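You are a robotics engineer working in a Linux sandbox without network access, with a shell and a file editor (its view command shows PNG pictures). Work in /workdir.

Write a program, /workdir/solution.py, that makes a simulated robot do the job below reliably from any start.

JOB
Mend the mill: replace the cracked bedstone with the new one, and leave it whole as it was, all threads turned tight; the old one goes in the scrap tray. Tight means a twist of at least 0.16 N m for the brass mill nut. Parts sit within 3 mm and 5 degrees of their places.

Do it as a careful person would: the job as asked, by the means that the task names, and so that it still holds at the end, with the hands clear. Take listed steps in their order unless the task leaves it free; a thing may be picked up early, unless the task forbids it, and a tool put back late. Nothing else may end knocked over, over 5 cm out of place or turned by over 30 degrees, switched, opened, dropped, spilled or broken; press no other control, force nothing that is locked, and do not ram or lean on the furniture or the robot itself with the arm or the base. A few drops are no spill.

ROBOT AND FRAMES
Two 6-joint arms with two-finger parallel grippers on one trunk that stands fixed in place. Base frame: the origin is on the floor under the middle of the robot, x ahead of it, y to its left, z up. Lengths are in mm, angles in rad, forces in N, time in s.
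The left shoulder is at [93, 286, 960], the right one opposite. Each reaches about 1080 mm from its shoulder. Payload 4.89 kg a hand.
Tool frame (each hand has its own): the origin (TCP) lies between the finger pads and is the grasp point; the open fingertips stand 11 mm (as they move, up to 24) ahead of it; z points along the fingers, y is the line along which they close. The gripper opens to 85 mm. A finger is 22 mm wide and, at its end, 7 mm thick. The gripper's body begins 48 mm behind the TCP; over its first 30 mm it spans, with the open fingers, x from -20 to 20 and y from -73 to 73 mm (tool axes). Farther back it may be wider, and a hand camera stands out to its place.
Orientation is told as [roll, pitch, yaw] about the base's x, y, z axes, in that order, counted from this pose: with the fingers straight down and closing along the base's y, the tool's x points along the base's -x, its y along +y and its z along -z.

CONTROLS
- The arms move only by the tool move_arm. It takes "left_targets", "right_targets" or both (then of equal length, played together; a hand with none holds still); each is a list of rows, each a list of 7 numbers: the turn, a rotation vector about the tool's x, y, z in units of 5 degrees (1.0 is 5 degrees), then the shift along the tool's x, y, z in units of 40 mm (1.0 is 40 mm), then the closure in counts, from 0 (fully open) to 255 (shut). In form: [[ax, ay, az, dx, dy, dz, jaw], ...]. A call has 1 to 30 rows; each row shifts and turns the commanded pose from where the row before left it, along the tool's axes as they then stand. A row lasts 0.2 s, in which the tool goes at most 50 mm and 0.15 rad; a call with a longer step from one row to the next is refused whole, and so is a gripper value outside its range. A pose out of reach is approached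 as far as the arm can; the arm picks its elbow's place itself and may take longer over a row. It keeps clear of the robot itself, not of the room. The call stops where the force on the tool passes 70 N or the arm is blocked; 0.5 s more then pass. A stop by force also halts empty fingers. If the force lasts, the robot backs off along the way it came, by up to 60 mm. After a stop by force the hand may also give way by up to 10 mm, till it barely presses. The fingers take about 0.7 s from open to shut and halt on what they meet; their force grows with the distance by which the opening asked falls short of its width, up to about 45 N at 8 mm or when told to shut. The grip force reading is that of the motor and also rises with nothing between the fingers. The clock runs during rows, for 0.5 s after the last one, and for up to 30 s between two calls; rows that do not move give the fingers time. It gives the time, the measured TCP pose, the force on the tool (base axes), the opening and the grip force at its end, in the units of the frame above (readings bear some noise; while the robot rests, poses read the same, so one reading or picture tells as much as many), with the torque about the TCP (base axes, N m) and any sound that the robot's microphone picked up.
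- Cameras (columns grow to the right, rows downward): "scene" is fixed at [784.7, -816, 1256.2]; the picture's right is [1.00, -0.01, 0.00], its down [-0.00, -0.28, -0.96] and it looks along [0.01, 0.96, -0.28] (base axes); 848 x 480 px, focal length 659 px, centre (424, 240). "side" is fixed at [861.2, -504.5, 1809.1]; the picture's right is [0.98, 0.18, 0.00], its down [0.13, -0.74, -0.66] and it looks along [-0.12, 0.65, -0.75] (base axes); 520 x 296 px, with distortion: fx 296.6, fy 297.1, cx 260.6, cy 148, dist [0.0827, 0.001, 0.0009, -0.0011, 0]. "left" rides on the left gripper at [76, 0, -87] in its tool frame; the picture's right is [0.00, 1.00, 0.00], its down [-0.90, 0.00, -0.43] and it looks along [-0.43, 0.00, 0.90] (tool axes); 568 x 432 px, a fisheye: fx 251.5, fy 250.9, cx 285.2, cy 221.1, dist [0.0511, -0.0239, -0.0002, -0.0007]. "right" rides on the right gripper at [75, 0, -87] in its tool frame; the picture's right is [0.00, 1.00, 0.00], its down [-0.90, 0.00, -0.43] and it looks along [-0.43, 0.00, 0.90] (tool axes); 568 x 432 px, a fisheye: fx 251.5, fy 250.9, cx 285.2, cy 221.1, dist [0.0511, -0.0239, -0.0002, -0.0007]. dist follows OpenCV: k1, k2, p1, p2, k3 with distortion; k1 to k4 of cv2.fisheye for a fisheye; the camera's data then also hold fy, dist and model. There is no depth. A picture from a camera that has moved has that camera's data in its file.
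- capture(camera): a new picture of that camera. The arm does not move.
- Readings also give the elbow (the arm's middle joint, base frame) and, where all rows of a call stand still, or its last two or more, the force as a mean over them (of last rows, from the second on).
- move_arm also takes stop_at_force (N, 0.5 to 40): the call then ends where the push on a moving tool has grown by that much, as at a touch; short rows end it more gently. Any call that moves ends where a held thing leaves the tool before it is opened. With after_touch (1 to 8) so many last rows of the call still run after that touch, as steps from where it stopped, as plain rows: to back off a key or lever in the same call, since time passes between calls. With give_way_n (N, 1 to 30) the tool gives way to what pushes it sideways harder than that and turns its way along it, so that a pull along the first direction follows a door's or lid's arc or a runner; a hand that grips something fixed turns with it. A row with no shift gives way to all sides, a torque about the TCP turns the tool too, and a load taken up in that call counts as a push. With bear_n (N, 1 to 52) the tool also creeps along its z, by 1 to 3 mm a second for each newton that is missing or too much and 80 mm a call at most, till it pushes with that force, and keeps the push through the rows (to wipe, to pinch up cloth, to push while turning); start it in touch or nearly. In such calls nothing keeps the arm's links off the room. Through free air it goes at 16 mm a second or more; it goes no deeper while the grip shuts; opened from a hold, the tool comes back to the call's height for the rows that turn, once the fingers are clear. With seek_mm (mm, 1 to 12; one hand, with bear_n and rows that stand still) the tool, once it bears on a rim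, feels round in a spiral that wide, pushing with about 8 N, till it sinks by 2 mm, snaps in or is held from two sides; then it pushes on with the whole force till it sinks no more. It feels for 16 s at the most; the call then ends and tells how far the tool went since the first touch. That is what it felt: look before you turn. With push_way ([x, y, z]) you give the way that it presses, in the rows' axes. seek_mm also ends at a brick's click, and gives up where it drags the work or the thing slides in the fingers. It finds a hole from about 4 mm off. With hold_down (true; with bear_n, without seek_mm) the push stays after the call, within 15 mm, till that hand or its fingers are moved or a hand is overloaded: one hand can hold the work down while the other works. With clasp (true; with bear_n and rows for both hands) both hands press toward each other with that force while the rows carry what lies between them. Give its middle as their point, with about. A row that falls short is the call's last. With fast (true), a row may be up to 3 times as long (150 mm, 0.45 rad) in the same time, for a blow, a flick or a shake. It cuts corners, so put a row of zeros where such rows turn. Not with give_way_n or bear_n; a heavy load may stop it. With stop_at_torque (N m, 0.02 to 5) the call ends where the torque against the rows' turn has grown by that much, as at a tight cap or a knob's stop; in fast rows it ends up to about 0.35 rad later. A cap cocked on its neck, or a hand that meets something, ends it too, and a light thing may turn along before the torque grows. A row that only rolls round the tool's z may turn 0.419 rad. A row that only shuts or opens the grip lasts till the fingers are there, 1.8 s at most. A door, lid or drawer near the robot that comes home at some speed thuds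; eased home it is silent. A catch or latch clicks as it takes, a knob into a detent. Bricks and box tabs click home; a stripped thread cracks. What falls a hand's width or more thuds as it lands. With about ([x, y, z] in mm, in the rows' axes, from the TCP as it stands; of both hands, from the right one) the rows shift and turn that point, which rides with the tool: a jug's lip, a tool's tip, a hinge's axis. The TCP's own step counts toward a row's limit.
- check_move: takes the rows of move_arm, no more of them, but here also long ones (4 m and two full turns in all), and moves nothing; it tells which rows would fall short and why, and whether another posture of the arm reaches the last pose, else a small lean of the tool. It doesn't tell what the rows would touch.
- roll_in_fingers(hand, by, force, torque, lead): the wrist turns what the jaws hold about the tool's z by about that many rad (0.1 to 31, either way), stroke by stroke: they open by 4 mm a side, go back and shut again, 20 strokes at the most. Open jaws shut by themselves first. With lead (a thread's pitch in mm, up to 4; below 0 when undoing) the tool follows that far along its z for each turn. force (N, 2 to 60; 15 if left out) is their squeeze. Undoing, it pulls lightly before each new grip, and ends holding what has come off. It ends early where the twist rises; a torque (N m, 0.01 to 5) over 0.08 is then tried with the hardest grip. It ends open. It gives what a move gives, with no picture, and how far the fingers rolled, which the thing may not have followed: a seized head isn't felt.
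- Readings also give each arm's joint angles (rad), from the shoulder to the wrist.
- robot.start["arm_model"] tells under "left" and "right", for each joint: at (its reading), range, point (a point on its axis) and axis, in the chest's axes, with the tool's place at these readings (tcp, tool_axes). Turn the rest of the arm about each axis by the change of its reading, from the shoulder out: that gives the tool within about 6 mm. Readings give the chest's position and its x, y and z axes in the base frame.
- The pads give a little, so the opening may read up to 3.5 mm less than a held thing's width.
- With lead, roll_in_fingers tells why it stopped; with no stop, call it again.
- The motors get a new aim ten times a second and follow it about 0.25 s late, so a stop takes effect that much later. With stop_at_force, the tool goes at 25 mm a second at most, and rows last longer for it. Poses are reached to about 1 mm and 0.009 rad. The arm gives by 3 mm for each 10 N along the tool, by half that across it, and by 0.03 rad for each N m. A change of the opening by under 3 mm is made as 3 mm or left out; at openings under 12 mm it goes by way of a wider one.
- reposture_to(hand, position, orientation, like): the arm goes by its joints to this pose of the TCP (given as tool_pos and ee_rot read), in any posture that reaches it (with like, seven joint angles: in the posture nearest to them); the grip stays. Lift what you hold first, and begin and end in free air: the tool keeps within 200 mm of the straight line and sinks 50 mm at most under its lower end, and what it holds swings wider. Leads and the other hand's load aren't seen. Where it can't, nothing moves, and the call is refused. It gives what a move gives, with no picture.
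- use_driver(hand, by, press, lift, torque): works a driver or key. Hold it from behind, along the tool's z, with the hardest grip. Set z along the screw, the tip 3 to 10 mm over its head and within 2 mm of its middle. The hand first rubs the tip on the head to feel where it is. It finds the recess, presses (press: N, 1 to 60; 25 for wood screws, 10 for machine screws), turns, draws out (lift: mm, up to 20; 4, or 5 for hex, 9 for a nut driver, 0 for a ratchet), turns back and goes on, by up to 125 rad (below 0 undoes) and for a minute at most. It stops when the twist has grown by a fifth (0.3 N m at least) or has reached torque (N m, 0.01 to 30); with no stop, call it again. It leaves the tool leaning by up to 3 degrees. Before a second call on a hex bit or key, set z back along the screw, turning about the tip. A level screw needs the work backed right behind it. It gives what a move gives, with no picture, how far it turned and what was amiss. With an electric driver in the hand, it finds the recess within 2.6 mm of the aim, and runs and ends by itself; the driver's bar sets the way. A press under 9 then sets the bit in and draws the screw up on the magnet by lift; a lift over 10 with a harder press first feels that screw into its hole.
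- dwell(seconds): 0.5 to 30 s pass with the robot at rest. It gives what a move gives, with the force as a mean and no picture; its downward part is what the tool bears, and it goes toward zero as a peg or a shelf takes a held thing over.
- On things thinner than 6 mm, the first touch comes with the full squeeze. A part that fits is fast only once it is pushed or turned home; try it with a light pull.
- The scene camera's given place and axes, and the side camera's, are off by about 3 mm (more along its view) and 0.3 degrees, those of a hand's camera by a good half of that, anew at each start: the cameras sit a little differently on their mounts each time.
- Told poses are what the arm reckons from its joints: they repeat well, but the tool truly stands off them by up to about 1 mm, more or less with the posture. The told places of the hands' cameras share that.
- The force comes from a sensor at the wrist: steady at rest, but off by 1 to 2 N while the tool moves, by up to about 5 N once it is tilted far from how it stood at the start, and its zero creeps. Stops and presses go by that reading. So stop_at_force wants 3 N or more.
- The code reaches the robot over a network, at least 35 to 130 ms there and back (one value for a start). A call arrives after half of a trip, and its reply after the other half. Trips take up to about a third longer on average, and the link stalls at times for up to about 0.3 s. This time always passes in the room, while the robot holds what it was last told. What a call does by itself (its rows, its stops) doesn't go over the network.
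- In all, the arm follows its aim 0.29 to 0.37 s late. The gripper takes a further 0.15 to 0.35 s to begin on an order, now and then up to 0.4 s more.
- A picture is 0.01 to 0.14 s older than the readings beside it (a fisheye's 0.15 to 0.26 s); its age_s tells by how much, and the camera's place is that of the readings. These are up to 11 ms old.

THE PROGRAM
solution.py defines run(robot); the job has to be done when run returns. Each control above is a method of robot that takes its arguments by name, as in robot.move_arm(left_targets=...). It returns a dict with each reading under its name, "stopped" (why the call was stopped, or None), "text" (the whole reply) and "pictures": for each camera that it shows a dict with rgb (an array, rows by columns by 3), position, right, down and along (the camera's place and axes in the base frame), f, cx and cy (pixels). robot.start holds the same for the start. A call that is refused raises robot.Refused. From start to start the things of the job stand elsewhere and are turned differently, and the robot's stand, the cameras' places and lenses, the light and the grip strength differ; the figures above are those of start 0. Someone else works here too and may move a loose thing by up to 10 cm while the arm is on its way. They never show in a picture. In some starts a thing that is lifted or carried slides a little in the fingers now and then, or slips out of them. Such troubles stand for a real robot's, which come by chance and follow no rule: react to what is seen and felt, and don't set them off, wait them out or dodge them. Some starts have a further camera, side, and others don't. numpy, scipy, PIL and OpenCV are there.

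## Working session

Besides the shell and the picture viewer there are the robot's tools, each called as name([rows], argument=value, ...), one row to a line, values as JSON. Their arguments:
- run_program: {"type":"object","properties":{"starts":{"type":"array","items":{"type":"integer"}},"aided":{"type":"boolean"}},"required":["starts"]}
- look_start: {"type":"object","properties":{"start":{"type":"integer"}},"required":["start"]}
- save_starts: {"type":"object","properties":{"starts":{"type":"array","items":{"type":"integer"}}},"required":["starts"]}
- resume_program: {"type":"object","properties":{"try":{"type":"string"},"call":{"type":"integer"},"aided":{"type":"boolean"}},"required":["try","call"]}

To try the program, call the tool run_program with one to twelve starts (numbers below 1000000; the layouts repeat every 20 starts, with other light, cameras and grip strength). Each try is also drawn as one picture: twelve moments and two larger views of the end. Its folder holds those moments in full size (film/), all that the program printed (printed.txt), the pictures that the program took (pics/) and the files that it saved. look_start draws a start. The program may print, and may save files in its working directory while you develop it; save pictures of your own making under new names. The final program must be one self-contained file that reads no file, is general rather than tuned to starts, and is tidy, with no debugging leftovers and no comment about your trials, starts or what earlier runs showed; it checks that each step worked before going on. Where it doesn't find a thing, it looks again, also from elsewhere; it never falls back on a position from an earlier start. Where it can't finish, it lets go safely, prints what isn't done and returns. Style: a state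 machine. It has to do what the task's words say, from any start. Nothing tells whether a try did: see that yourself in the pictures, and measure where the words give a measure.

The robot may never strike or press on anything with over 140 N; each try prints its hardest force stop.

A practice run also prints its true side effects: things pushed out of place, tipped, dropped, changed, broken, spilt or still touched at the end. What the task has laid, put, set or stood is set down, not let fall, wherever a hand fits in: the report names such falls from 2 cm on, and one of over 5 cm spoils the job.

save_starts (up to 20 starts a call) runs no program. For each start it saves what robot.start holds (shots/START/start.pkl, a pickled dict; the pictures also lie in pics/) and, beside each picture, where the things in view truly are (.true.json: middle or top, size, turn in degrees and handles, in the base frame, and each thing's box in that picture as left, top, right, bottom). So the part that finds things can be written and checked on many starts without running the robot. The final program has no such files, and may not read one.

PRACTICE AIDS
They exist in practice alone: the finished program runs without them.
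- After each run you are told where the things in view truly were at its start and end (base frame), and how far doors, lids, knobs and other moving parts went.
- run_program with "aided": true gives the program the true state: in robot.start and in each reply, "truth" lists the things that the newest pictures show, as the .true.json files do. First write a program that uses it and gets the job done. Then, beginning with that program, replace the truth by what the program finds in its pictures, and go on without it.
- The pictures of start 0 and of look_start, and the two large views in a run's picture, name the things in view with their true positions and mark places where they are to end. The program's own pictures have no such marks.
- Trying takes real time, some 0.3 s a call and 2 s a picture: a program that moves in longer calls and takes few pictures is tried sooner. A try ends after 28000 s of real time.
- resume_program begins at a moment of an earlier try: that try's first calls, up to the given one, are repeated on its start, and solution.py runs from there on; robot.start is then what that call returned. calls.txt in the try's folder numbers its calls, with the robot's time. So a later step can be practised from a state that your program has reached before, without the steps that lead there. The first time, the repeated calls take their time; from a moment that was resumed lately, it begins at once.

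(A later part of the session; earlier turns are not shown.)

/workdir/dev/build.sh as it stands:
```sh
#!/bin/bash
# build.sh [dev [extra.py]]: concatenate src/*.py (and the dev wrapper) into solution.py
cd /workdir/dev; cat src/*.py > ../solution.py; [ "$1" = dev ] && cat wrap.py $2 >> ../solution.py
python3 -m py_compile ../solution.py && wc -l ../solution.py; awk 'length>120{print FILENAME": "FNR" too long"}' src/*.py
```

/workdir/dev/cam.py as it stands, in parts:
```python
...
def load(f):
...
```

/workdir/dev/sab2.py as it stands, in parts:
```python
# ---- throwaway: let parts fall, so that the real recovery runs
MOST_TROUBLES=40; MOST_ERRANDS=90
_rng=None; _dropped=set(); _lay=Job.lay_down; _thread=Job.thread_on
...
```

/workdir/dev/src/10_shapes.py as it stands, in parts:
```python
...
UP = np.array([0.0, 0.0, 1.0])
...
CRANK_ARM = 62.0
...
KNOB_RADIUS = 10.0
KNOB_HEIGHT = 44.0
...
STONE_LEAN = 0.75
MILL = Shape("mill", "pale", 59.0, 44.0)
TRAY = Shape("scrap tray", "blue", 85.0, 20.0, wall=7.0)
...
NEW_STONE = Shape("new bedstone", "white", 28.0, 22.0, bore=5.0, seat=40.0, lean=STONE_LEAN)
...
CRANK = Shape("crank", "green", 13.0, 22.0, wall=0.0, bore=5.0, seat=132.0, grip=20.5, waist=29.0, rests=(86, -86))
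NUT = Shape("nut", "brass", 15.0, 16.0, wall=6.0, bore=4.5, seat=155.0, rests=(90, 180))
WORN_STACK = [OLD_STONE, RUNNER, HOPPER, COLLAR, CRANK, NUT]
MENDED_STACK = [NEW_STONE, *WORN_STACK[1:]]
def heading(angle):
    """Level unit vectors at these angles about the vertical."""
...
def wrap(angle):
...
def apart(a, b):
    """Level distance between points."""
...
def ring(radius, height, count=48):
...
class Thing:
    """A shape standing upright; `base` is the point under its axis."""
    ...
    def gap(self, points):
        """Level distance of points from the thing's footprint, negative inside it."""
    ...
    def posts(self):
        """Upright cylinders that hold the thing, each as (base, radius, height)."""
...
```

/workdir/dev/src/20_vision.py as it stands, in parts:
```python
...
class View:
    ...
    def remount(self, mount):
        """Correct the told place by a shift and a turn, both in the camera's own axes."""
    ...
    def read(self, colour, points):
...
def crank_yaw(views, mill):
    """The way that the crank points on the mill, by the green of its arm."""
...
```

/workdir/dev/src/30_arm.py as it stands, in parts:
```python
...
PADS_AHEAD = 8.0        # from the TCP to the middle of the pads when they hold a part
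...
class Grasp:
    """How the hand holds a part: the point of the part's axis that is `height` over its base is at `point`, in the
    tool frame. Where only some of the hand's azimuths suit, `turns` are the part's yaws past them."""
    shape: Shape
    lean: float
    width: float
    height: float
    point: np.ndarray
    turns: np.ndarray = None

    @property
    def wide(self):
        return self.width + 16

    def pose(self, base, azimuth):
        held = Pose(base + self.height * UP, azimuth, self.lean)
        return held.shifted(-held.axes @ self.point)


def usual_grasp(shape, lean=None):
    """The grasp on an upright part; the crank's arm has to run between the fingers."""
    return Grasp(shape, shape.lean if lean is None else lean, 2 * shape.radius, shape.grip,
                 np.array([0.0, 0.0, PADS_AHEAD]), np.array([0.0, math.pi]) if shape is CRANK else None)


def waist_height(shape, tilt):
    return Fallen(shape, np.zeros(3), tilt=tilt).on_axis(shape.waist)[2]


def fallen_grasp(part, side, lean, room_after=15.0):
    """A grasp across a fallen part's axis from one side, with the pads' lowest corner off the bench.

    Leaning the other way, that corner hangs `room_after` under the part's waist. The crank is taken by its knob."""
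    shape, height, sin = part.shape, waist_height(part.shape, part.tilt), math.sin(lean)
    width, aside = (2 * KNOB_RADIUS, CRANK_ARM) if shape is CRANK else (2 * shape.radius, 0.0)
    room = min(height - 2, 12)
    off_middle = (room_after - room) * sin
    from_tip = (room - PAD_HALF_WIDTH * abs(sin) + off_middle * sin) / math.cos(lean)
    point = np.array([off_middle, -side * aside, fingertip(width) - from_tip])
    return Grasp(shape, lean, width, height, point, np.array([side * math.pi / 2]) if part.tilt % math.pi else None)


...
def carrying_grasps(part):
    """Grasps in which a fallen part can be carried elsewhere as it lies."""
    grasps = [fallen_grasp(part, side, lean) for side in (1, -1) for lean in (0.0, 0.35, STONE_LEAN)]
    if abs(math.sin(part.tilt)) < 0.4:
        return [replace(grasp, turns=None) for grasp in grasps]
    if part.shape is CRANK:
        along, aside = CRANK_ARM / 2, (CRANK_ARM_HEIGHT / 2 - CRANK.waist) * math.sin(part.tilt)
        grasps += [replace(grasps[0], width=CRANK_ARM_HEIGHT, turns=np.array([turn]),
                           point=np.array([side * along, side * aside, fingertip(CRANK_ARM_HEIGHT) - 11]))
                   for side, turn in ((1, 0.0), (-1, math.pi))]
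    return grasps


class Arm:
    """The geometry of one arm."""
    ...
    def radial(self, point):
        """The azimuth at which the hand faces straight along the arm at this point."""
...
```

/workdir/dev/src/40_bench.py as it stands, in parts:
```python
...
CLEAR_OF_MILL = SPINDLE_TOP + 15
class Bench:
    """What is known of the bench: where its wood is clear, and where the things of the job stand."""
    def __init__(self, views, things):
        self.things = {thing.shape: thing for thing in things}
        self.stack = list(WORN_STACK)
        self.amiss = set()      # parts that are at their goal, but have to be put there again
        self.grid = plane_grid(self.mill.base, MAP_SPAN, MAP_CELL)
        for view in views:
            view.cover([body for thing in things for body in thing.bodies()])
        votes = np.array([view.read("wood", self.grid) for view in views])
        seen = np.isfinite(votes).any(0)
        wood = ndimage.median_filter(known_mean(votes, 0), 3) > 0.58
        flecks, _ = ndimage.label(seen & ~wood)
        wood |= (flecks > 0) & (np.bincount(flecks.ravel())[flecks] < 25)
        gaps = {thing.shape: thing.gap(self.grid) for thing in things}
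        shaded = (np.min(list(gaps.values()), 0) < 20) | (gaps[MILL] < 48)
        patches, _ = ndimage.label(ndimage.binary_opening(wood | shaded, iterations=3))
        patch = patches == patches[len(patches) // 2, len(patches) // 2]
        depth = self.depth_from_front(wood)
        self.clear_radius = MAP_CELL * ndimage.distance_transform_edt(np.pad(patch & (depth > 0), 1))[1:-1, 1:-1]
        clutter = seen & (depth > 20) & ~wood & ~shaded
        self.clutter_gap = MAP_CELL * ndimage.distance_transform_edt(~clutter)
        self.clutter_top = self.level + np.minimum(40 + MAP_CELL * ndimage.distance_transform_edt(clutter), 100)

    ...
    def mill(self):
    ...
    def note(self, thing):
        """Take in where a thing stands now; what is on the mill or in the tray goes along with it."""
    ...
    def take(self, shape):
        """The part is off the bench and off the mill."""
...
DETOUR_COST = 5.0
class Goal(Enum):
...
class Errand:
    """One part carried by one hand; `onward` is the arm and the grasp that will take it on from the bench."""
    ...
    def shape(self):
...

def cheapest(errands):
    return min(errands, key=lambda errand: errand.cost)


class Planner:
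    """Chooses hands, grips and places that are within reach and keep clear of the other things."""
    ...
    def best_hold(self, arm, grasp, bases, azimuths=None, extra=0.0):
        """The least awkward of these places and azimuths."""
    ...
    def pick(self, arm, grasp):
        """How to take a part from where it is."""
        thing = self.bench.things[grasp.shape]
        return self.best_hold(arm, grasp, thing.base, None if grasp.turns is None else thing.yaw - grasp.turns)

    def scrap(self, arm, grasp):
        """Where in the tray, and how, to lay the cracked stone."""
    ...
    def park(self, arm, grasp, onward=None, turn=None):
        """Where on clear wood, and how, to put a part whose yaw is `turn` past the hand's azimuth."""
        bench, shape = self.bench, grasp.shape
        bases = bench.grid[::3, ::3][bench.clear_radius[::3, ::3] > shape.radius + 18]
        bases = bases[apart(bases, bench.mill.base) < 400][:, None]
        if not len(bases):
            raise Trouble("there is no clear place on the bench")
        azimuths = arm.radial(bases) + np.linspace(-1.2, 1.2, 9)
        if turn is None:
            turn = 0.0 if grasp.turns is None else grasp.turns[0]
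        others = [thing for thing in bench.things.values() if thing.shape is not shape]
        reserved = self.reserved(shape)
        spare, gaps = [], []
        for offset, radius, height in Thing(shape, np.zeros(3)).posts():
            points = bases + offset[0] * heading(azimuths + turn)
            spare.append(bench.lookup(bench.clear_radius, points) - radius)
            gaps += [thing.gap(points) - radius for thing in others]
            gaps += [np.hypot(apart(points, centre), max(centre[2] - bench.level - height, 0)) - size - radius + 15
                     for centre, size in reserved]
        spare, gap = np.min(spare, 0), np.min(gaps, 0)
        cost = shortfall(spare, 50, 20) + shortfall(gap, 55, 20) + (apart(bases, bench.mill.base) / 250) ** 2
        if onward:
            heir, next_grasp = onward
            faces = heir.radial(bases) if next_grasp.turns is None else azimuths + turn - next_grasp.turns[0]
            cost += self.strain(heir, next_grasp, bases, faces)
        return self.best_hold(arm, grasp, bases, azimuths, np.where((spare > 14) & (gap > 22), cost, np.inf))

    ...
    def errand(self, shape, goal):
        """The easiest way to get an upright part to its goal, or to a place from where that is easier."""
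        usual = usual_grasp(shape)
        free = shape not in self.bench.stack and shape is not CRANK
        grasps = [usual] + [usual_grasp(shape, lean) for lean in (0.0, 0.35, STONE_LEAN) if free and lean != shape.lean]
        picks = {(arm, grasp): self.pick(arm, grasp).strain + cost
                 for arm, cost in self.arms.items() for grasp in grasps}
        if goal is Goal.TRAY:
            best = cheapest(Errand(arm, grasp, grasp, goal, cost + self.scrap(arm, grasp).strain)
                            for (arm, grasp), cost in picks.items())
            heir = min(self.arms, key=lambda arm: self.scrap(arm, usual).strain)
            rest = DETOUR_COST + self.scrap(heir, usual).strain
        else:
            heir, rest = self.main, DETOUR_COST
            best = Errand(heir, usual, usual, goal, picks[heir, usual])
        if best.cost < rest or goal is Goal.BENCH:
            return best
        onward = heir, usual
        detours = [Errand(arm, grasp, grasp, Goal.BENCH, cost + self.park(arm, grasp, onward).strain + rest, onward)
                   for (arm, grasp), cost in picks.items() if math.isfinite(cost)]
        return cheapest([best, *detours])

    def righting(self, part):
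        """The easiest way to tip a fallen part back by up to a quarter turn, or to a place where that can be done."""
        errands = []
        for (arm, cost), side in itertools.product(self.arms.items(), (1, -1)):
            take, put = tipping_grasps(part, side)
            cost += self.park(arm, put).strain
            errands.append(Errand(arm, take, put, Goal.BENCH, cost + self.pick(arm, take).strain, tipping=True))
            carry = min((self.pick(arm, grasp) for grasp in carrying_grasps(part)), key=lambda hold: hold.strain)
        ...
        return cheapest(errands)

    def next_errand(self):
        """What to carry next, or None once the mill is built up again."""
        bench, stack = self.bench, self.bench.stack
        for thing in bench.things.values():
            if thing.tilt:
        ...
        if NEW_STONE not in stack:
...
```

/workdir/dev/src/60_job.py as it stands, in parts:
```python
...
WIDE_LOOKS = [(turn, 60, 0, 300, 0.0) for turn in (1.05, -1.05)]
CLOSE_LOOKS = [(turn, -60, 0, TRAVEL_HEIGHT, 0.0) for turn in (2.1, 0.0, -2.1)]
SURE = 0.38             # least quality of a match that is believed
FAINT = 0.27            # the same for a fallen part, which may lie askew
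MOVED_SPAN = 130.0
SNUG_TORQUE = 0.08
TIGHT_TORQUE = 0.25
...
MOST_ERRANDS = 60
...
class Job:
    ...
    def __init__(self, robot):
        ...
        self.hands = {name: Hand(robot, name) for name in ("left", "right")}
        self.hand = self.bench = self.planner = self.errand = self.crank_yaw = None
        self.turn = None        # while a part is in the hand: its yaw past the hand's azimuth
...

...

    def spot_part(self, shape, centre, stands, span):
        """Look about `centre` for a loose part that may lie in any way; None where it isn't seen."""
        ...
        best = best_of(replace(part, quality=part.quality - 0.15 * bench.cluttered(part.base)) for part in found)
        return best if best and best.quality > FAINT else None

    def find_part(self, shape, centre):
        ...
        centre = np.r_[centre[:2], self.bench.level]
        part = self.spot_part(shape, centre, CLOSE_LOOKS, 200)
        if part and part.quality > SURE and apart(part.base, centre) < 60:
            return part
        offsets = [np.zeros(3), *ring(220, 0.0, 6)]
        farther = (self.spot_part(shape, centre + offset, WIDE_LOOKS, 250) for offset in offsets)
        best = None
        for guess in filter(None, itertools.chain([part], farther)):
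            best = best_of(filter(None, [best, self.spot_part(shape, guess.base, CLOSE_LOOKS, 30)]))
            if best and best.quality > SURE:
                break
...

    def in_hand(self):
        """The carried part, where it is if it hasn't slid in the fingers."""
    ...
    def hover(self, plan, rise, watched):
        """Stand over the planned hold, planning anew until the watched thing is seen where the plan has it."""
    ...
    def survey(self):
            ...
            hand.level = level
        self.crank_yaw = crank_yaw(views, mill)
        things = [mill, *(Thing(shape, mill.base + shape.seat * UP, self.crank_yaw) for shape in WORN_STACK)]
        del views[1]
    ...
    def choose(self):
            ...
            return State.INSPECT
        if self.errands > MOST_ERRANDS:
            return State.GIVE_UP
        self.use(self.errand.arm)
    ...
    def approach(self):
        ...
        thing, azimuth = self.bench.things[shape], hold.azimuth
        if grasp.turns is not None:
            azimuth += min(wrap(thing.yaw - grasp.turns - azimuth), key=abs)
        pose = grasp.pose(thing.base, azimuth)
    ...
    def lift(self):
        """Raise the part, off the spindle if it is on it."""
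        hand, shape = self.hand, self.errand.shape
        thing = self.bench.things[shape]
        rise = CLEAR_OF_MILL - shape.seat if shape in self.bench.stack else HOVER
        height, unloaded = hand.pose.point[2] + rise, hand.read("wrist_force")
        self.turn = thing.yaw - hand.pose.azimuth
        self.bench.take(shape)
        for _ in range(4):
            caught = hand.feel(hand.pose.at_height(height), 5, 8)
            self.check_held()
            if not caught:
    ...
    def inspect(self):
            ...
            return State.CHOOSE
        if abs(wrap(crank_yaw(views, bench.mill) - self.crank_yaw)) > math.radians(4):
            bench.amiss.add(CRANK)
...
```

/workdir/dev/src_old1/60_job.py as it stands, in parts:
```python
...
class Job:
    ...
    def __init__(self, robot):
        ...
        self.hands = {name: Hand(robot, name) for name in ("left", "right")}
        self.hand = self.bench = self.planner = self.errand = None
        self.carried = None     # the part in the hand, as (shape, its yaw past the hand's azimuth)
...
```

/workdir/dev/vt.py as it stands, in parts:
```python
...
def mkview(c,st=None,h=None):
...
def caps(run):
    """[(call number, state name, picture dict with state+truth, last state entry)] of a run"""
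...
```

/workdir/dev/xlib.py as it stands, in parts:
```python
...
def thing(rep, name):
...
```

View /workdir/runs/008_start66/film.png

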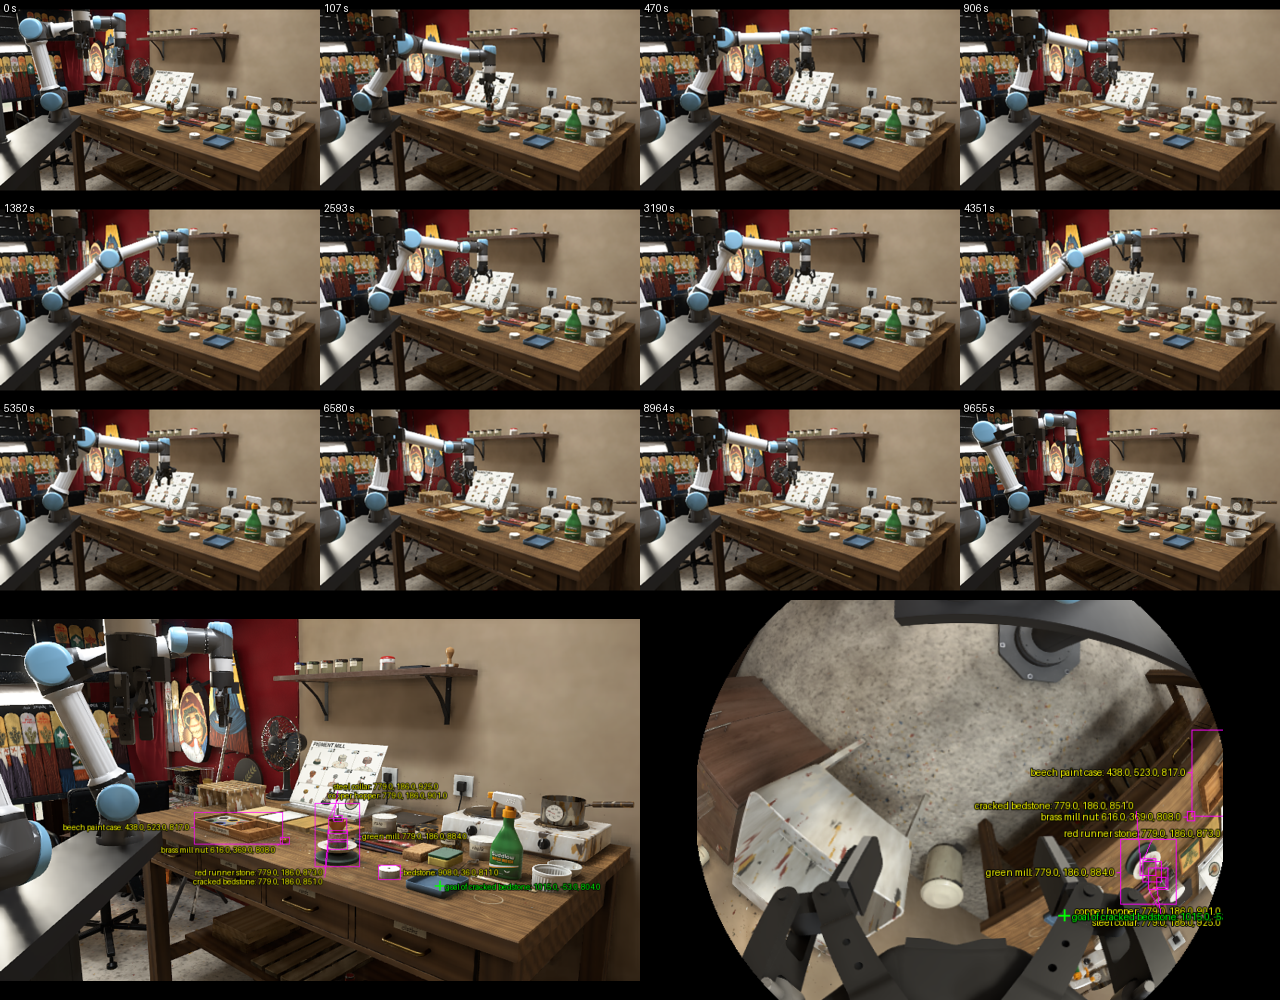

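```bash
cd /workdir; cat dev/vt.py; cat dev/t9.py
```

```text
import sys,glob,time,pickle,json; sys.path.insert(0,'/workdir/dev')
from cam import load
exec(''.join(open(f).read() for f in sorted(glob.glob('/workdir/dev/src/[1-6]*.py'))))
np.set_printoptions(precision=1,suppress=True,linewidth=200)
TD=np.diag([-1.0,1,-1])
def mkview(c,st=None,h=None):
    v=View(c); st=st or c.get('state')
    if c.get('model')=='fisheye':
        if h is None: h=min(('left','right'),key=lambda h:np.linalg.norm(c['position']-np.array(st[h+'_tool_pos'])))
        p=np.array(st[h+'_tool_pos']); R=Rotation.from_euler('xyz',st[h+'_ee_rot']).as_matrix()@TD
        v.cover([p+b@R.T for b in hand_bodies(max(0,st[h+'_opening']))]); v.p,v.R,v.opening=p,R,st[h+'_opening']
    return v
def truth(c): return {t['name']:t for t in c['truth']}
def base(t): return np.array(t['centre'][:2]+[t['foot_top_z'][0]],float)
def draw(v,things,sc=1):
    im=cv2.resize(np.ascontiguousarray(v.picture['rgb'][:,:,::-1]),None,fx=sc,fy=sc,interpolation=cv2.INTER_CUBIC)
    for t in things:
        if t is None: continue
        for P,_,_ in t.outline(v.eye):
            for u in v.project(P): cv2.circle(im,tuple(((u+.5)*sc-.5).round().astype(int).tolist()),1,(255,0,255),-1)
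    return im
def caps(run):
    """[(call number, state name, picture dict with state+truth, last state entry)] of a run"""
    r=sorted(glob.glob('/workdir/runs/%s*'%run))[0]; L=pickle.load(open(r+'/log.pkl','rb'))
    fs=[f for f in sorted(glob.glob(r+'/pics/*.png'),key=lambda f:int(f.split('/')[-1].split('_')[0])) if '/000_' not in f]; out=[]; n=0; se=None
    for e in L:
        if e['kind']!='call': se=e; continue
        n+=1
        if e['name']!='capture': last=e['reply']
        else:
            c=load(fs[len(out)]); c['state']=last; c['truth']=e['reply'].get('truth') or []; c['hand']=e['args']['camera']; c['file']=fs[len(out)]; out.append((n,se['name'],c,se))
    return out,L
# offline: search + righting plans on the drop data
from vt import *
SH={s.name:s for s in [MILL,TRAY,NEW_STONE,*WORN_STACK]}
D=pickle.load(open('drops.pkl','rb')); cache={}
for d in D:
    if d['run'] not in cache:
        C,L=caps('007_start'+d['run']); se=[e for e in L if e['kind']=='state' and e['name']=='choose'][0]
        vs=[mkview(c,h=c['hand']) for n,s,c,_ in C[:5]]; del vs[1]
        for v in vs: v.remount(se['mounts'][se['hand']])
        cache[d['run']]=Bench(vs,[Thing(SH[k],*v) for k,v in se['things'].items()]),pickle.load(open('/workdir/runs/007_start%s/start.pkl'%d['run'],'rb')),se['hand']
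    B,st,mh=cache[d['run']]; sh=SH[d['name']]
    B.things={SH[k]:Thing(SH[k],*v) for k,v in d['se']['things'].items()}; B.stack=[s for s in WORN_STACK if s in B.things and apart(B.things[s].base,B.mill.base)<1]
    J=Job.__new__(Job); J.bench=B; out=[]
    c=np.r_[d['t']['centre'][:2],B.level]
    for cs in (d['cs'][1:],d['cs'][:1]):
        it=iter(cs)
        def lf(*a):
            c=next(it); v=mkview(c,h=c['hand']); v.remount(d['mount']); return v
        J.look_from=lf; t0=time.time()
        p=J.spot_part(sh,c+[20,20,0],[()]*len(cs),200); out.append(p)
    p=out[0]; msg=''
    if p and p.tilt:
        B.note(p); arms=[Arm(n,st) for n in (('left','right') if mh=='left' else ('right','left'))]; P=Planner(B,*arms); t0=time.time()
        e=P.righting(p); msg='%s lean %.2f>%.2f cost %.1f pick %.1f pt %s %.1fs'%('main' if e.arm is arms[0] else 'OTHER',e.take.lean,e.put.lean,e.cost,P.pick(e.arm,e.take).strain,e.take.point,time.time()-t0)
    f=lambda p: 'none' if not p else 't%.0f q%.2f d%.0f'%(math.degrees(p.tilt),p.quality,apart(p.base+(31*heading(p.yaw) if sh is CRANK else 0),c))
    if msg or not p or apart(p.base,c)>35 or not out[1] or apart(out[1].base,p.base)>10 or d['t']['tilt'] not in (0,180): print(d['run'],d['name'][:6],d['t']['tilt'],f(p),'| far',f(out[1]),'|',msg)
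```

```bash
cd /workdir/dev && cp -r src src_old2 && python3 - <<'EOF'
import re
def sub(f,a,b,n=1):
    s=open(f).read(); assert s.count(a)>=1,(f,a); 
    if n==1: assert s.count(a)==1,(f,a,s.count(a))
    open(f,'w').write(s.replace(a,b))
f='src/30_arm.py'
sub(f,'''    tool frame. Where only some of the hand's azimuths suit, `turns` are the part's yaws past them."""''',
'''    tool frame. Where only one azimuth of the hand suits, `turn` is the part's yaw past it."""''')
sub(f,"    turns: np.ndarray = None","    turn: float = None")
sub(f,"np.array([0.0, 0.0, PADS_AHEAD]), np.array([0.0, math.pi]) if shape is CRANK else None)","np.array([0.0, 0.0, PADS_AHEAD]), 0.0 if shape is CRANK else None)")
sub(f,"np.array([side * math.pi / 2]) if part.tilt % math.pi else None)","side * math.pi / 2 if part.tilt % math.pi else None)")
sub(f,"replace(grasp, turns=None)","replace(grasp, turn=None)")
sub(f,"turns=np.array([turn]),","turn=turn,")
f='src/40_bench.py'
sub(f,"        self.stack = list(WORN_STACK)\n","        self.stack = list(WORN_STACK)\n        self.crank_yaw = self.things[CRANK].yaw\n")
sub(f,"None if grasp.turns is None else thing.yaw - grasp.turns)\n",'''None if grasp.turn is None else thing.yaw - grasp.turn)

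    def fit(self, grasp, turn):
        """How to hold a part on its seat: the crank pointing as it did, the nut ready for its first half turn."""
        seat, azimuth = self.bench.seat(grasp.shape), None
        if grasp.shape is CRANK:
            azimuth = self.bench.crank_yaw - turn
        elif grasp.shape is NUT:
            azimuth = self.main.radial(seat) + 1.0
        return self.best_hold(self.main, grasp, seat, azimuth)
''')
sub(f,"            turn = 0.0 if grasp.turns is None else grasp.turns[0]\n","            turn = grasp.turn or 0.0\n")
sub(f,"gaps += [thing.gap(points) - radius for thing in others]","gaps += [elbow_gap(thing, points) - radius for thing in others]")
sub(f,"if next_grasp.turns is None else azimuths + turn - next_grasp.turns[0]","if next_grasp.turn is None else azimuths + turn - next_grasp.turn")
sub(f,'''def cheapest(errands):''','''def elbow_gap(thing, points):
    """Level distance of points from a thing; a fallen one claims more room, for a leaning hand."""
    return thing.gap(points) - (40 if thing.tilt else 0)


def cheapest(errands):''')
s=open(f).read()
a=s.index("        usual = usual_grasp(shape)\n"); b=s.index("    def righting(")
s=s[:a]+'''        usual = [usual_grasp(shape)]
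        leans = [] if shape in self.bench.stack or shape is CRANK else sorted({0.0, 0.35, STONE_LEAN} - {shape.lean})
        if shape is CRANK:
            usual.append(replace(usual[0], turn=math.pi))
        picks = {(arm, grasp): self.pick(arm, grasp).strain + cost
                 for grasp in usual + [usual_grasp(shape, lean) for lean in leans] for arm, cost in self.arms.items()}
        if goal is Goal.TRAY:
            puts = {way: self.scrap(*way).strain for way in picks}
        elif goal is Goal.MILL:
            puts = {(self.main, grasp): self.fit(grasp, grasp.turn).strain for grasp in usual}
        else:
            puts = {(arm, grasp): 0.0 for arm, grasp in picks if arm is self.main}
        best = cheapest(Errand(arm, grasp, grasp, goal, picks[arm, grasp] + cost) for (arm, grasp), cost in puts.items())
        onward = min(puts, key=puts.get)
        rest = DETOUR_COST + puts[onward]
        if best.cost < rest or goal is Goal.BENCH:
            return best
        detours = [Errand(arm, grasp, grasp, Goal.BENCH, cost + self.park(arm, grasp, onward).strain + rest, onward)
                   for (arm, grasp), cost in picks.items() if math.isfinite(cost)]
        return cheapest([best, *detours])

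'''+s[b:]
s=s.replace('''    def next_errand(self):
        """What to carry next, or None once the mill is built up again."""
        bench, stack = self.bench, self.bench.stack
''','''    def making_room(self, part):
        """Errands that take loose parts away from round this one."""
        bench = self.bench
        loose = [thing for shape, thing in bench.things.items()
                 if shape in MENDED_STACK and shape not in (part.shape, *bench.stack) and not thing.tilt]
        return [self.errand(thing.shape, Goal.BENCH) for thing in loose
                if min(elbow_gap(part, base) - radius for base, radius, _ in thing.posts()) < 45]

    def next_errand(self):
        """What to carry next, or None once the mill is built up again."""
        errand = self.due_errand()
        if errand and not math.isfinite(errand.cost):
            return cheapest([errand, *self.making_room(self.bench.things[errand.shape])])
        return errand

    def due_errand(self):
        bench, stack = self.bench, self.bench.stack
''')
open(f,'w').write(s)
f='src/60_job.py'
sub(f,"FAINT = 0.27            # the same for a fallen part, which may lie askew\n","")
sub(f,"self.errand = self.crank_yaw = None","self.errand = None")
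sub(f,"best.quality > FAINT else None","best.quality > SURE else None")
s=open(f).read()
a=s.index("        part = self.spot_part(shape, centre, CLOSE_LOOKS, 200)"); b=s.index("    def in_hand(")
s=s[:a]+'''        part = self.spot_part(shape, centre, CLOSE_LOOKS, 200)
        if part and apart(part.base, centre) < 60:
            return part
        offsets = [np.zeros(3), *ring(220, 0.0, 6)]
        farther = (self.spot_part(shape, centre + offset, WIDE_LOOKS, 250, FAINT) for offset in offsets)
        guesses = filter(None, itertools.chain([part], farther))
        return next(filter(None, (self.spot_part(shape, guess.base, CLOSE_LOOKS, 30) for guess in guesses)), None)

'''+s[b:]
open(f,'w').write(s)
sub(f,"def spot_part(self, shape, centre, stands, span):","def spot_part(self, shape, centre, stands, span, least=SURE):")
sub(f,"best.quality > SURE else None","best.quality > least else None")
sub(f,"MOVED_SPAN = 130.0\n","FAINT = 0.27            # the same for one that is worth a closer look\nMOVED_SPAN = 130.0\n")
sub(f,'''        self.crank_yaw = crank_yaw(views, mill)
        things = [mill, *(Thing(shape, mill.base + shape.seat * UP, self.crank_yaw) for shape in WORN_STACK)]''','''        yaw = crank_yaw(views, mill)
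        things = [mill, *(Thing(shape, mill.base + shape.seat * UP, yaw) for shape in WORN_STACK)]''')
sub(f,"        if self.errands > MOST_ERRANDS:\n","        if self.errands > MOST_ERRANDS or not math.isfinite(self.errand.cost):\n            print(f\"There is no way to move the {self.errand.shape.name} where it has to go.\")\n")
sub(f,'''        if grasp.turns is not None:
            azimuth += min(wrap(thing.yaw - grasp.turns - azimuth), key=abs)''','''        if grasp.turn is not None:
            azimuth += wrap(thing.yaw - grasp.turn - azimuth)''')
sub(f,'''        hand, shape = self.hand, self.errand.shape

        def plan():
            seat = self.bench.seat(shape)
            azimuth = {CRANK: self.crank_yaw - self.turn, NUT: hand.arm.radial(seat) + 1.0}.get(shape)
            return self.planner.best_hold(hand.arm, self.errand.put, seat, azimuth)

        seated = self.hover(plan, CLEAR_OF_MILL - shape.seat, MILL).pose
''','''        hand, shape = self.hand, self.errand.shape
        seated = self.hover(lambda: self.planner.fit(self.errand.put, self.turn), CLEAR_OF_MILL - shape.seat, MILL).pose
''')
sub(f,"crank_yaw(views, bench.mill) - self.crank_yaw","crank_yaw(views, bench.mill) - bench.crank_yaw")
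EOF
grep -n "turns\|self.crank_yaw" src/*.py | cut -c1-120
cat > t10.py <<'EOF'
# offline: the planner's choice in a logged state: t10.py RUN CALL
from vt import *
SH={s.name:s for s in [MILL,TRAY,NEW_STONE,*WORN_STACK]}
def mk(k,v): return (Fallen if v[3] else Thing)(SH[k],*v)
def planner(run,call):
    C,L=caps(run); se=[e for e in L if e['kind']=='state' and e['name']=='choose'][0]
    vs=[mkview(c,h=c['hand']) for n,s,c,_ in C[:5]]; del vs[1]
    for v in vs: v.remount(se['mounts'][se['hand']])
    B=Bench(vs,[mk(k,v) for k,v in se['things'].items()]); st=pickle.load(open(sorted(glob.glob('/workdir/runs/%s*'%run))[0]+'/start.pkl','rb'))
    n=0
    for e in L:
        if e['kind']=='call': n+=1
        elif n<=call and e['name']=='choose': cur=e
    B.things={SH[k]:mk(k,v) for k,v in cur['things'].items()}
    B.stack=sorted([s for s in B.things if s is not MILL and apart(B.things[s].base,B.mill.base)<1],key=lambda s:s.seat)
    return Planner(B,*[Arm(n,st) for n in (('left','right') if se['hand']=='left' else ('right','left'))])
def play(P,n=16):
    B=P.bench
    for _ in range(n):
        t0=time.time(); e=P.next_errand()
        if not e: print('done'); break
        print(e.arm.name,e.shape.name,e.goal.name,'lean %.2f>%.2f'%(e.take.lean,e.put.lean),'turn',e.take.turn,'cost %.1f'%e.cost,'%.1fs'%(time.time()-t0),end=' ')
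        if not math.isfinite(e.cost): print(); break
        th=B.things[e.shape]; turn=th.yaw-P.pick(e.arm,e.take).azimuth; B.take(e.shape)
        h={Goal.MILL:lambda:P.fit(e.put,turn),Goal.TRAY:lambda:P.scrap(e.arm,e.put),Goal.BENCH:lambda:P.park(e.arm,e.put,e.onward,turn)}[e.goal]()
        tilt=th.tilt-(np.clip(th.tilt,-math.pi/2,math.pi/2) if e.take is not e.put else 0)
        B.note((Fallen if tilt else Thing)(e.shape,h.base,h.azimuth+turn,tilt=tilt)); print(h.base,'%.1f'%h.strain)
        if e.goal is Goal.MILL: B.stack.append(e.shape)
if __name__=='__main__': play(planner(sys.argv[1],int(sys.argv[2])),int(sys.argv[3]) if len(sys.argv)>3 else 16)
EOF
python3 t10.py 008_start65 151 6; python3 t10.py 008_start67 390
```

```text
src/20_vision.py:139:    turns = taps / 55 if thing.shape in (TRAY, CRANK) else taps / 30 if thing.tilt % math.pi else [
src/20_vision.py:140:    grid = np.array(list(itertools.product(taps, taps, taps if free_height else [0], turns)))
src/20_vision.py:229:    Returns the mounting error and the mill; the views are corrected by it."""
src/40_bench.py:14:        self.crank_yaw = self.things[CRANK].yaw
src/60_job.py:37:    """The state machine: each state is the method of its name, which returns the next state."""
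left nut BENCH lean 0.00>0.00 turn None cost 0.9 4.7s [895.4 260.6 800.7] 1.5
left hopper BENCH lean -0.58>0.58 turn 1.5707963267948966 cost inf 4.7s 
left crank MILL lean 0.00>0.00 turn 0.0 cost 1.7 0.0s [752.3 277.1 931.9] 0.0
left nut MILL lean 0.00>0.00 turn None cost 0.5 0.0s [752.3 277.1 954.9] 0.5
done
```

```bash
cd /workdir/dev; ls; diff -rq src src_old2; python3 -m py_compile src/40_bench.py && echo ok; sed -n '/def errand/,$p' src/40_bench.py
```

```text
acc.py
build.sh
cam.py
crops.py
drops.pkl
e1.py
e2.py
e3.py
lg.py
mont.py
sab1.py
sab2.py
short.sh
sm.py
src
src_old1
src_old2
stats.py
t1.py
t10.py
t2.py
t3.py
t4.py
t5.py
t6.py
t7.py
t8.py
t9.py
vt.py
wrap.py
xlib.py
Files src/30_arm.py and src_old2/30_arm.py differ
Files src/40_bench.py and src_old2/40_bench.py differ
Files src/60_job.py and src_old2/60_job.py differ
ok
    def errand(self, shape, goal):
        """The easiest way to get an upright part to its goal, or to a place from where that is easier."""
        usual = [usual_grasp(shape)]
        leans = [] if shape in self.bench.stack or shape is CRANK else sorted({0.0, 0.35, STONE_LEAN} - {shape.lean})
        if shape is CRANK:
            usual.append(replace(usual[0], turn=math.pi))
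        picks = {(arm, grasp): self.pick(arm, grasp).strain + cost
                 for grasp in usual + [usual_grasp(shape, lean) for lean in leans] for arm, cost in self.arms.items()}
        if goal is Goal.TRAY:
            puts = {way: self.scrap(*way).strain for way in picks}
        elif goal is Goal.MILL:
            puts = {(self.main, grasp): self.fit(grasp, grasp.turn).strain for grasp in usual}
        else:
            puts = {(arm, grasp): 0.0 for arm, grasp in picks if arm is self.main}
        best = cheapest(Errand(arm, grasp, grasp, goal, picks[arm, grasp] + cost) for (arm, grasp), cost in puts.items())
        onward = min(puts, key=puts.get)
        rest = DETOUR_COST + puts[onward]
        if best.cost < rest or goal is Goal.BENCH:
            return best
        detours = [Errand(arm, grasp, grasp, Goal.BENCH, cost + self.park(arm, grasp, onward).strain + rest, onward)
                   for (arm, grasp), cost in picks.items() if math.isfinite(cost)]
        return cheapest([best, *detours])

    def righting(self, part):
        """The easiest way to tip a fallen part back by up to a quarter turn, or to a place where that can be done."""
        errands = []
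        for (arm, cost), side in itertools.product(self.arms.items(), (1, -1)):
            take, put = tipping_grasps(part, side)
            cost += self.park(arm, put).strain
            errands.append(Errand(arm, take, put, Goal.BENCH, cost + self.pick(arm, take).strain, tipping=True))
            carry = min((self.pick(arm, grasp) for grasp in carrying_grasps(part)), key=lambda hold: hold.strain)
            cost += DETOUR_COST + carry.strain + self.park(arm, carry.grasp, (arm, take)).strain
            errands.append(Errand(arm, carry.grasp, carry.grasp, Goal.BENCH, cost, (arm, take), tipping=True))
        return cheapest(errands)

    def making_room(self, part):
        """Errands that take loose parts away from round this one."""
        bench = self.bench
        loose = [thing for shape, thing in bench.things.items()
                 if shape in MENDED_STACK and shape not in (part.shape, *bench.stack) and not thing.tilt]
        return [self.errand(thing.shape, Goal.BENCH) for thing in loose
                if min(elbow_gap(part, base) - radius for base, radius, _ in thing.posts()) < 45]

    def next_errand(self):
        """What to carry next, or None once the mill is built up again."""
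        errand = self.due_errand()
        if errand and not math.isfinite(errand.cost):
            return cheapest([errand, *self.making_room(self.bench.things[errand.shape])])
        return errand

    def due_errand(self):
        bench, stack = self.bench, self.bench.stack
        for thing in bench.things.values():
            if thing.tilt:
                return self.righting(thing)
        if NEW_STONE not in stack:
            fetch = self.errand(NEW_STONE, Goal.MILL)
            if fetch.goal is Goal.BENCH:
                return fetch
        if OLD_STONE in stack[:-1] or bench.amiss.intersection(stack[:-1]):
            return self.errand(stack[-1], Goal.BENCH)
        if OLD_STONE in bench.amiss or not bench.scrapped():
            scrap = self.errand(OLD_STONE, Goal.TRAY)
            if math.isfinite(scrap.cost) or not bench.scrapped():
                return scrap
        if bench.amiss.intersection(stack):
            return self.errand(stack[-1], Goal.MILL)
        return self.errand(MENDED_STACK[len(stack)], Goal.MILL) if stack != MENDED_STACK else None
```

```bash
cd /workdir/dev && cat > ed.py <<'EOF'
def sub(f,a,b):
    f='/workdir/dev/src/'+f; s=open(f).read(); assert s.count(a)==1,(f,a,s.count(a)); open(f,'w').write(s.replace(a,b))
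def between(f,a,b,new):
    f='/workdir/dev/src/'+f; s=open(f).read(); i=s.index(a); j=s.index(b,i); open(f,'w').write(s[:i]+new+s[j:])
EOF
python3 - <<'EOF'
from ed import *
between('30_arm.py','def usual_grasp(','def waist_height(','''def usual_grasp(shape):
    return Grasp(shape, shape.lean, 2 * shape.radius, shape.grip, np.array([0.0, 0.0, PADS_AHEAD]))


def fitting_grasps(shape):
    """Grasps in which a part goes onto the spindle or off it; the crank's arm has to run between the fingers."""
    return [replace(usual_grasp(shape), turn=turn) for turn in ((0.0, math.pi) if shape is CRANK else (None,))]


def spare_grasps(shape):
    """Further grasps on a part that stands on the bench: with another lean, or on the crank's knob."""
    if shape is not CRANK:
        return [replace(usual_grasp(shape), lean=lean) for lean in (0.0, 0.35, STONE_LEAN) if lean != shape.lean]
    return [Grasp(shape, 0.0, 2 * KNOB_RADIUS, KNOB_HEIGHT - 6, CRANK_ARM * heading(-turn) + PADS_AHEAD * UP, turn)
            for turn in np.arange(4) * math.pi / 2]


''')
between('40_bench.py','        usual = [usual_grasp(shape)]','        onward = min(puts','''        fitting = fitting_grasps(shape)
        grasps = fitting if shape in self.bench.stack else fitting + spare_grasps(shape)
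        picks = {(arm, grasp): self.pick(arm, grasp).strain + cost
                 for arm, cost in self.arms.items() for grasp in grasps}
        if goal is Goal.TRAY:
            puts = {(arm, grasp): self.scrap(arm, grasp).strain for arm, grasp in picks}
        elif goal is Goal.MILL:
            puts = {(self.main, grasp): self.fit(grasp, grasp.turn).strain for grasp in fitting}
        else:
            puts = {(self.main, grasp): 0.0 for grasp in grasps}
        best = cheapest(Errand(arm, grasp, grasp, goal, picks[arm, grasp] + puts[arm, grasp]) for arm, grasp in puts)
''')
EOF
python3 t10.py 008_start65 151 14; python3 t10.py 008_start67 390;  python3 t10.py 008_start66 22 | cut -c1-100
```

```text
left crank BENCH lean 0.00>0.00 turn 0.0 cost 0.0 4.4s [847.4 272.6 800.7] 1.6
left hopper BENCH lean -0.58>0.58 turn 1.5707963267948966 cost 1.0 4.3s [643.4 512.6 800.7] 0.9
left runner stone BENCH lean 0.75>0.75 turn None cost 0.0 0.0s [607.4 332.6 800.7] 0.3
left cracked bedstone TRAY lean 0.75>0.75 turn None cost 5.4 0.1s [949.6  61.1 804.7] 5.4
left new bedstone MILL lean 0.75>0.75 turn None cost 0.7 0.0s [747.4 304.6 840.7] 0.0
left runner stone MILL lean 0.75>0.75 turn None cost 0.0 0.0s [747.4 304.6 862.7] 0.0
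left hopper MILL lean 0.00>0.00 turn None cost 0.0 0.0s [747.4 304.6 884.7] 0.0
left collar MILL lean 0.00>0.00 turn None cost 0.0 0.0s [747.4 304.6 918.7] 0.0
left crank BENCH lean 0.00>0.00 turn 0.0 cost 5.5 0.7s [775.4 164.6 800.7] 0.4
left crank MILL lean 0.00>0.00 turn 0.0 cost 0.1 0.0s [747.4 304.6 932.7] 0.1
left nut MILL lean 0.00>0.00 turn None cost 0.5 0.0s [747.4 304.6 955.7] 0.5
done
left crank MILL lean 0.00>0.00 turn 0.0 cost 1.7 0.0s [752.3 277.1 931.9] 0.0
left nut MILL lean 0.00>0.00 turn None cost 0.5 0.0s [752.3 277.1 954.9] 0.5
done
left nut BENCH lean 0.00>0.00 turn None cost 0.0 1.0s [652.  201.9 800.1] 0.3
left crank BENCH lean 0.00>0.00 turn 0.0 cost 0.7 1.0s [892.  129.9 800.1] 1.4
left collar BENCH lean 0.00>0.00 turn None cost 0.0 0.0s [796.   45.9 800.1] 0.3
left hopper BENCH lean 0.00>0.00 turn None cost 0.0 0.0s [676.  429.9 800.1] 2.7
left runner stone BENCH lean 0.75>0.75 turn None cost 0.0 0.0s [712.  309.9 800.1] 0.3
right cracked bedstone TRAY lean 0.75>0.75 turn None cost 5.5 0.1s [1015.8  -56.6  804.1] 3.0
left new bedstone MILL lean 0.75>0.75 turn None cost 1.6 0.0s [780.  185.9 840.1] 0.0
left runner stone MILL lean 0.75>0.75 turn None cost 0.0 0.0s [780.  185.9 862.1] 0.0
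left hopper MILL lean 0.00>0.00 turn None cost 0.0 0.0s [780.  185.9 884.1] 0.0
left collar MILL lean 0.00>0.00 turn None cost 0.0 0.0s [780.  185.9 918.1] 0.0
left crank MILL lean 0.00>0.00 turn 0.0 cost 1.7 0.0s [780.  185.9 932.1] 0.7
left nut MILL lean 0.00>0.00 turn None cost 0.5 0.0s [780.  185.9 955.1] 0.5
done
```

```bash
cd /workdir/dev && sed -i 's/MOST_TROUBLES=40/MOST_TROUBLES=14/' sab2.py && ./build.sh dev sab2.py && cat > seq.py <<'EOF'
# seq.py PREFIX [start ...]: the errands and troubles of each try
import pickle,sys,glob
for r in sorted(glob.glob('/workdir/runs/%s*'%sys.argv[1])):
    if sys.argv[2:] and r.split('start')[-1] not in sys.argv[2:]: continue
    L=pickle.load(open(r+'/log.pkl','rb')); n=0; out=[]
    for e in L:
        if e['kind']=='call': n+=1
        elif e['kind']=='trouble': out.append(f"{n}!{e['text'][:34]}" if 'purpose' not in e['text'] else '!DROP')
        elif e['name']=='approach': a=e['errand']; t=e['things'].get(a[1]); out.append(f"{n}:{a[0][0]}.{a[1][:5]}>{a[3][0]}"+(f"(t{57.3*t[3]:.0f} l{a[2]:.1f})" if t and t[3] else ''))
        elif e['name'] in('inspect','give_up'): out.append(f"{n}:{e['name']}")
    print(r[-8:],' '.join(out[:50]))
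EOF
```

```text
1607 ../solution.py
```

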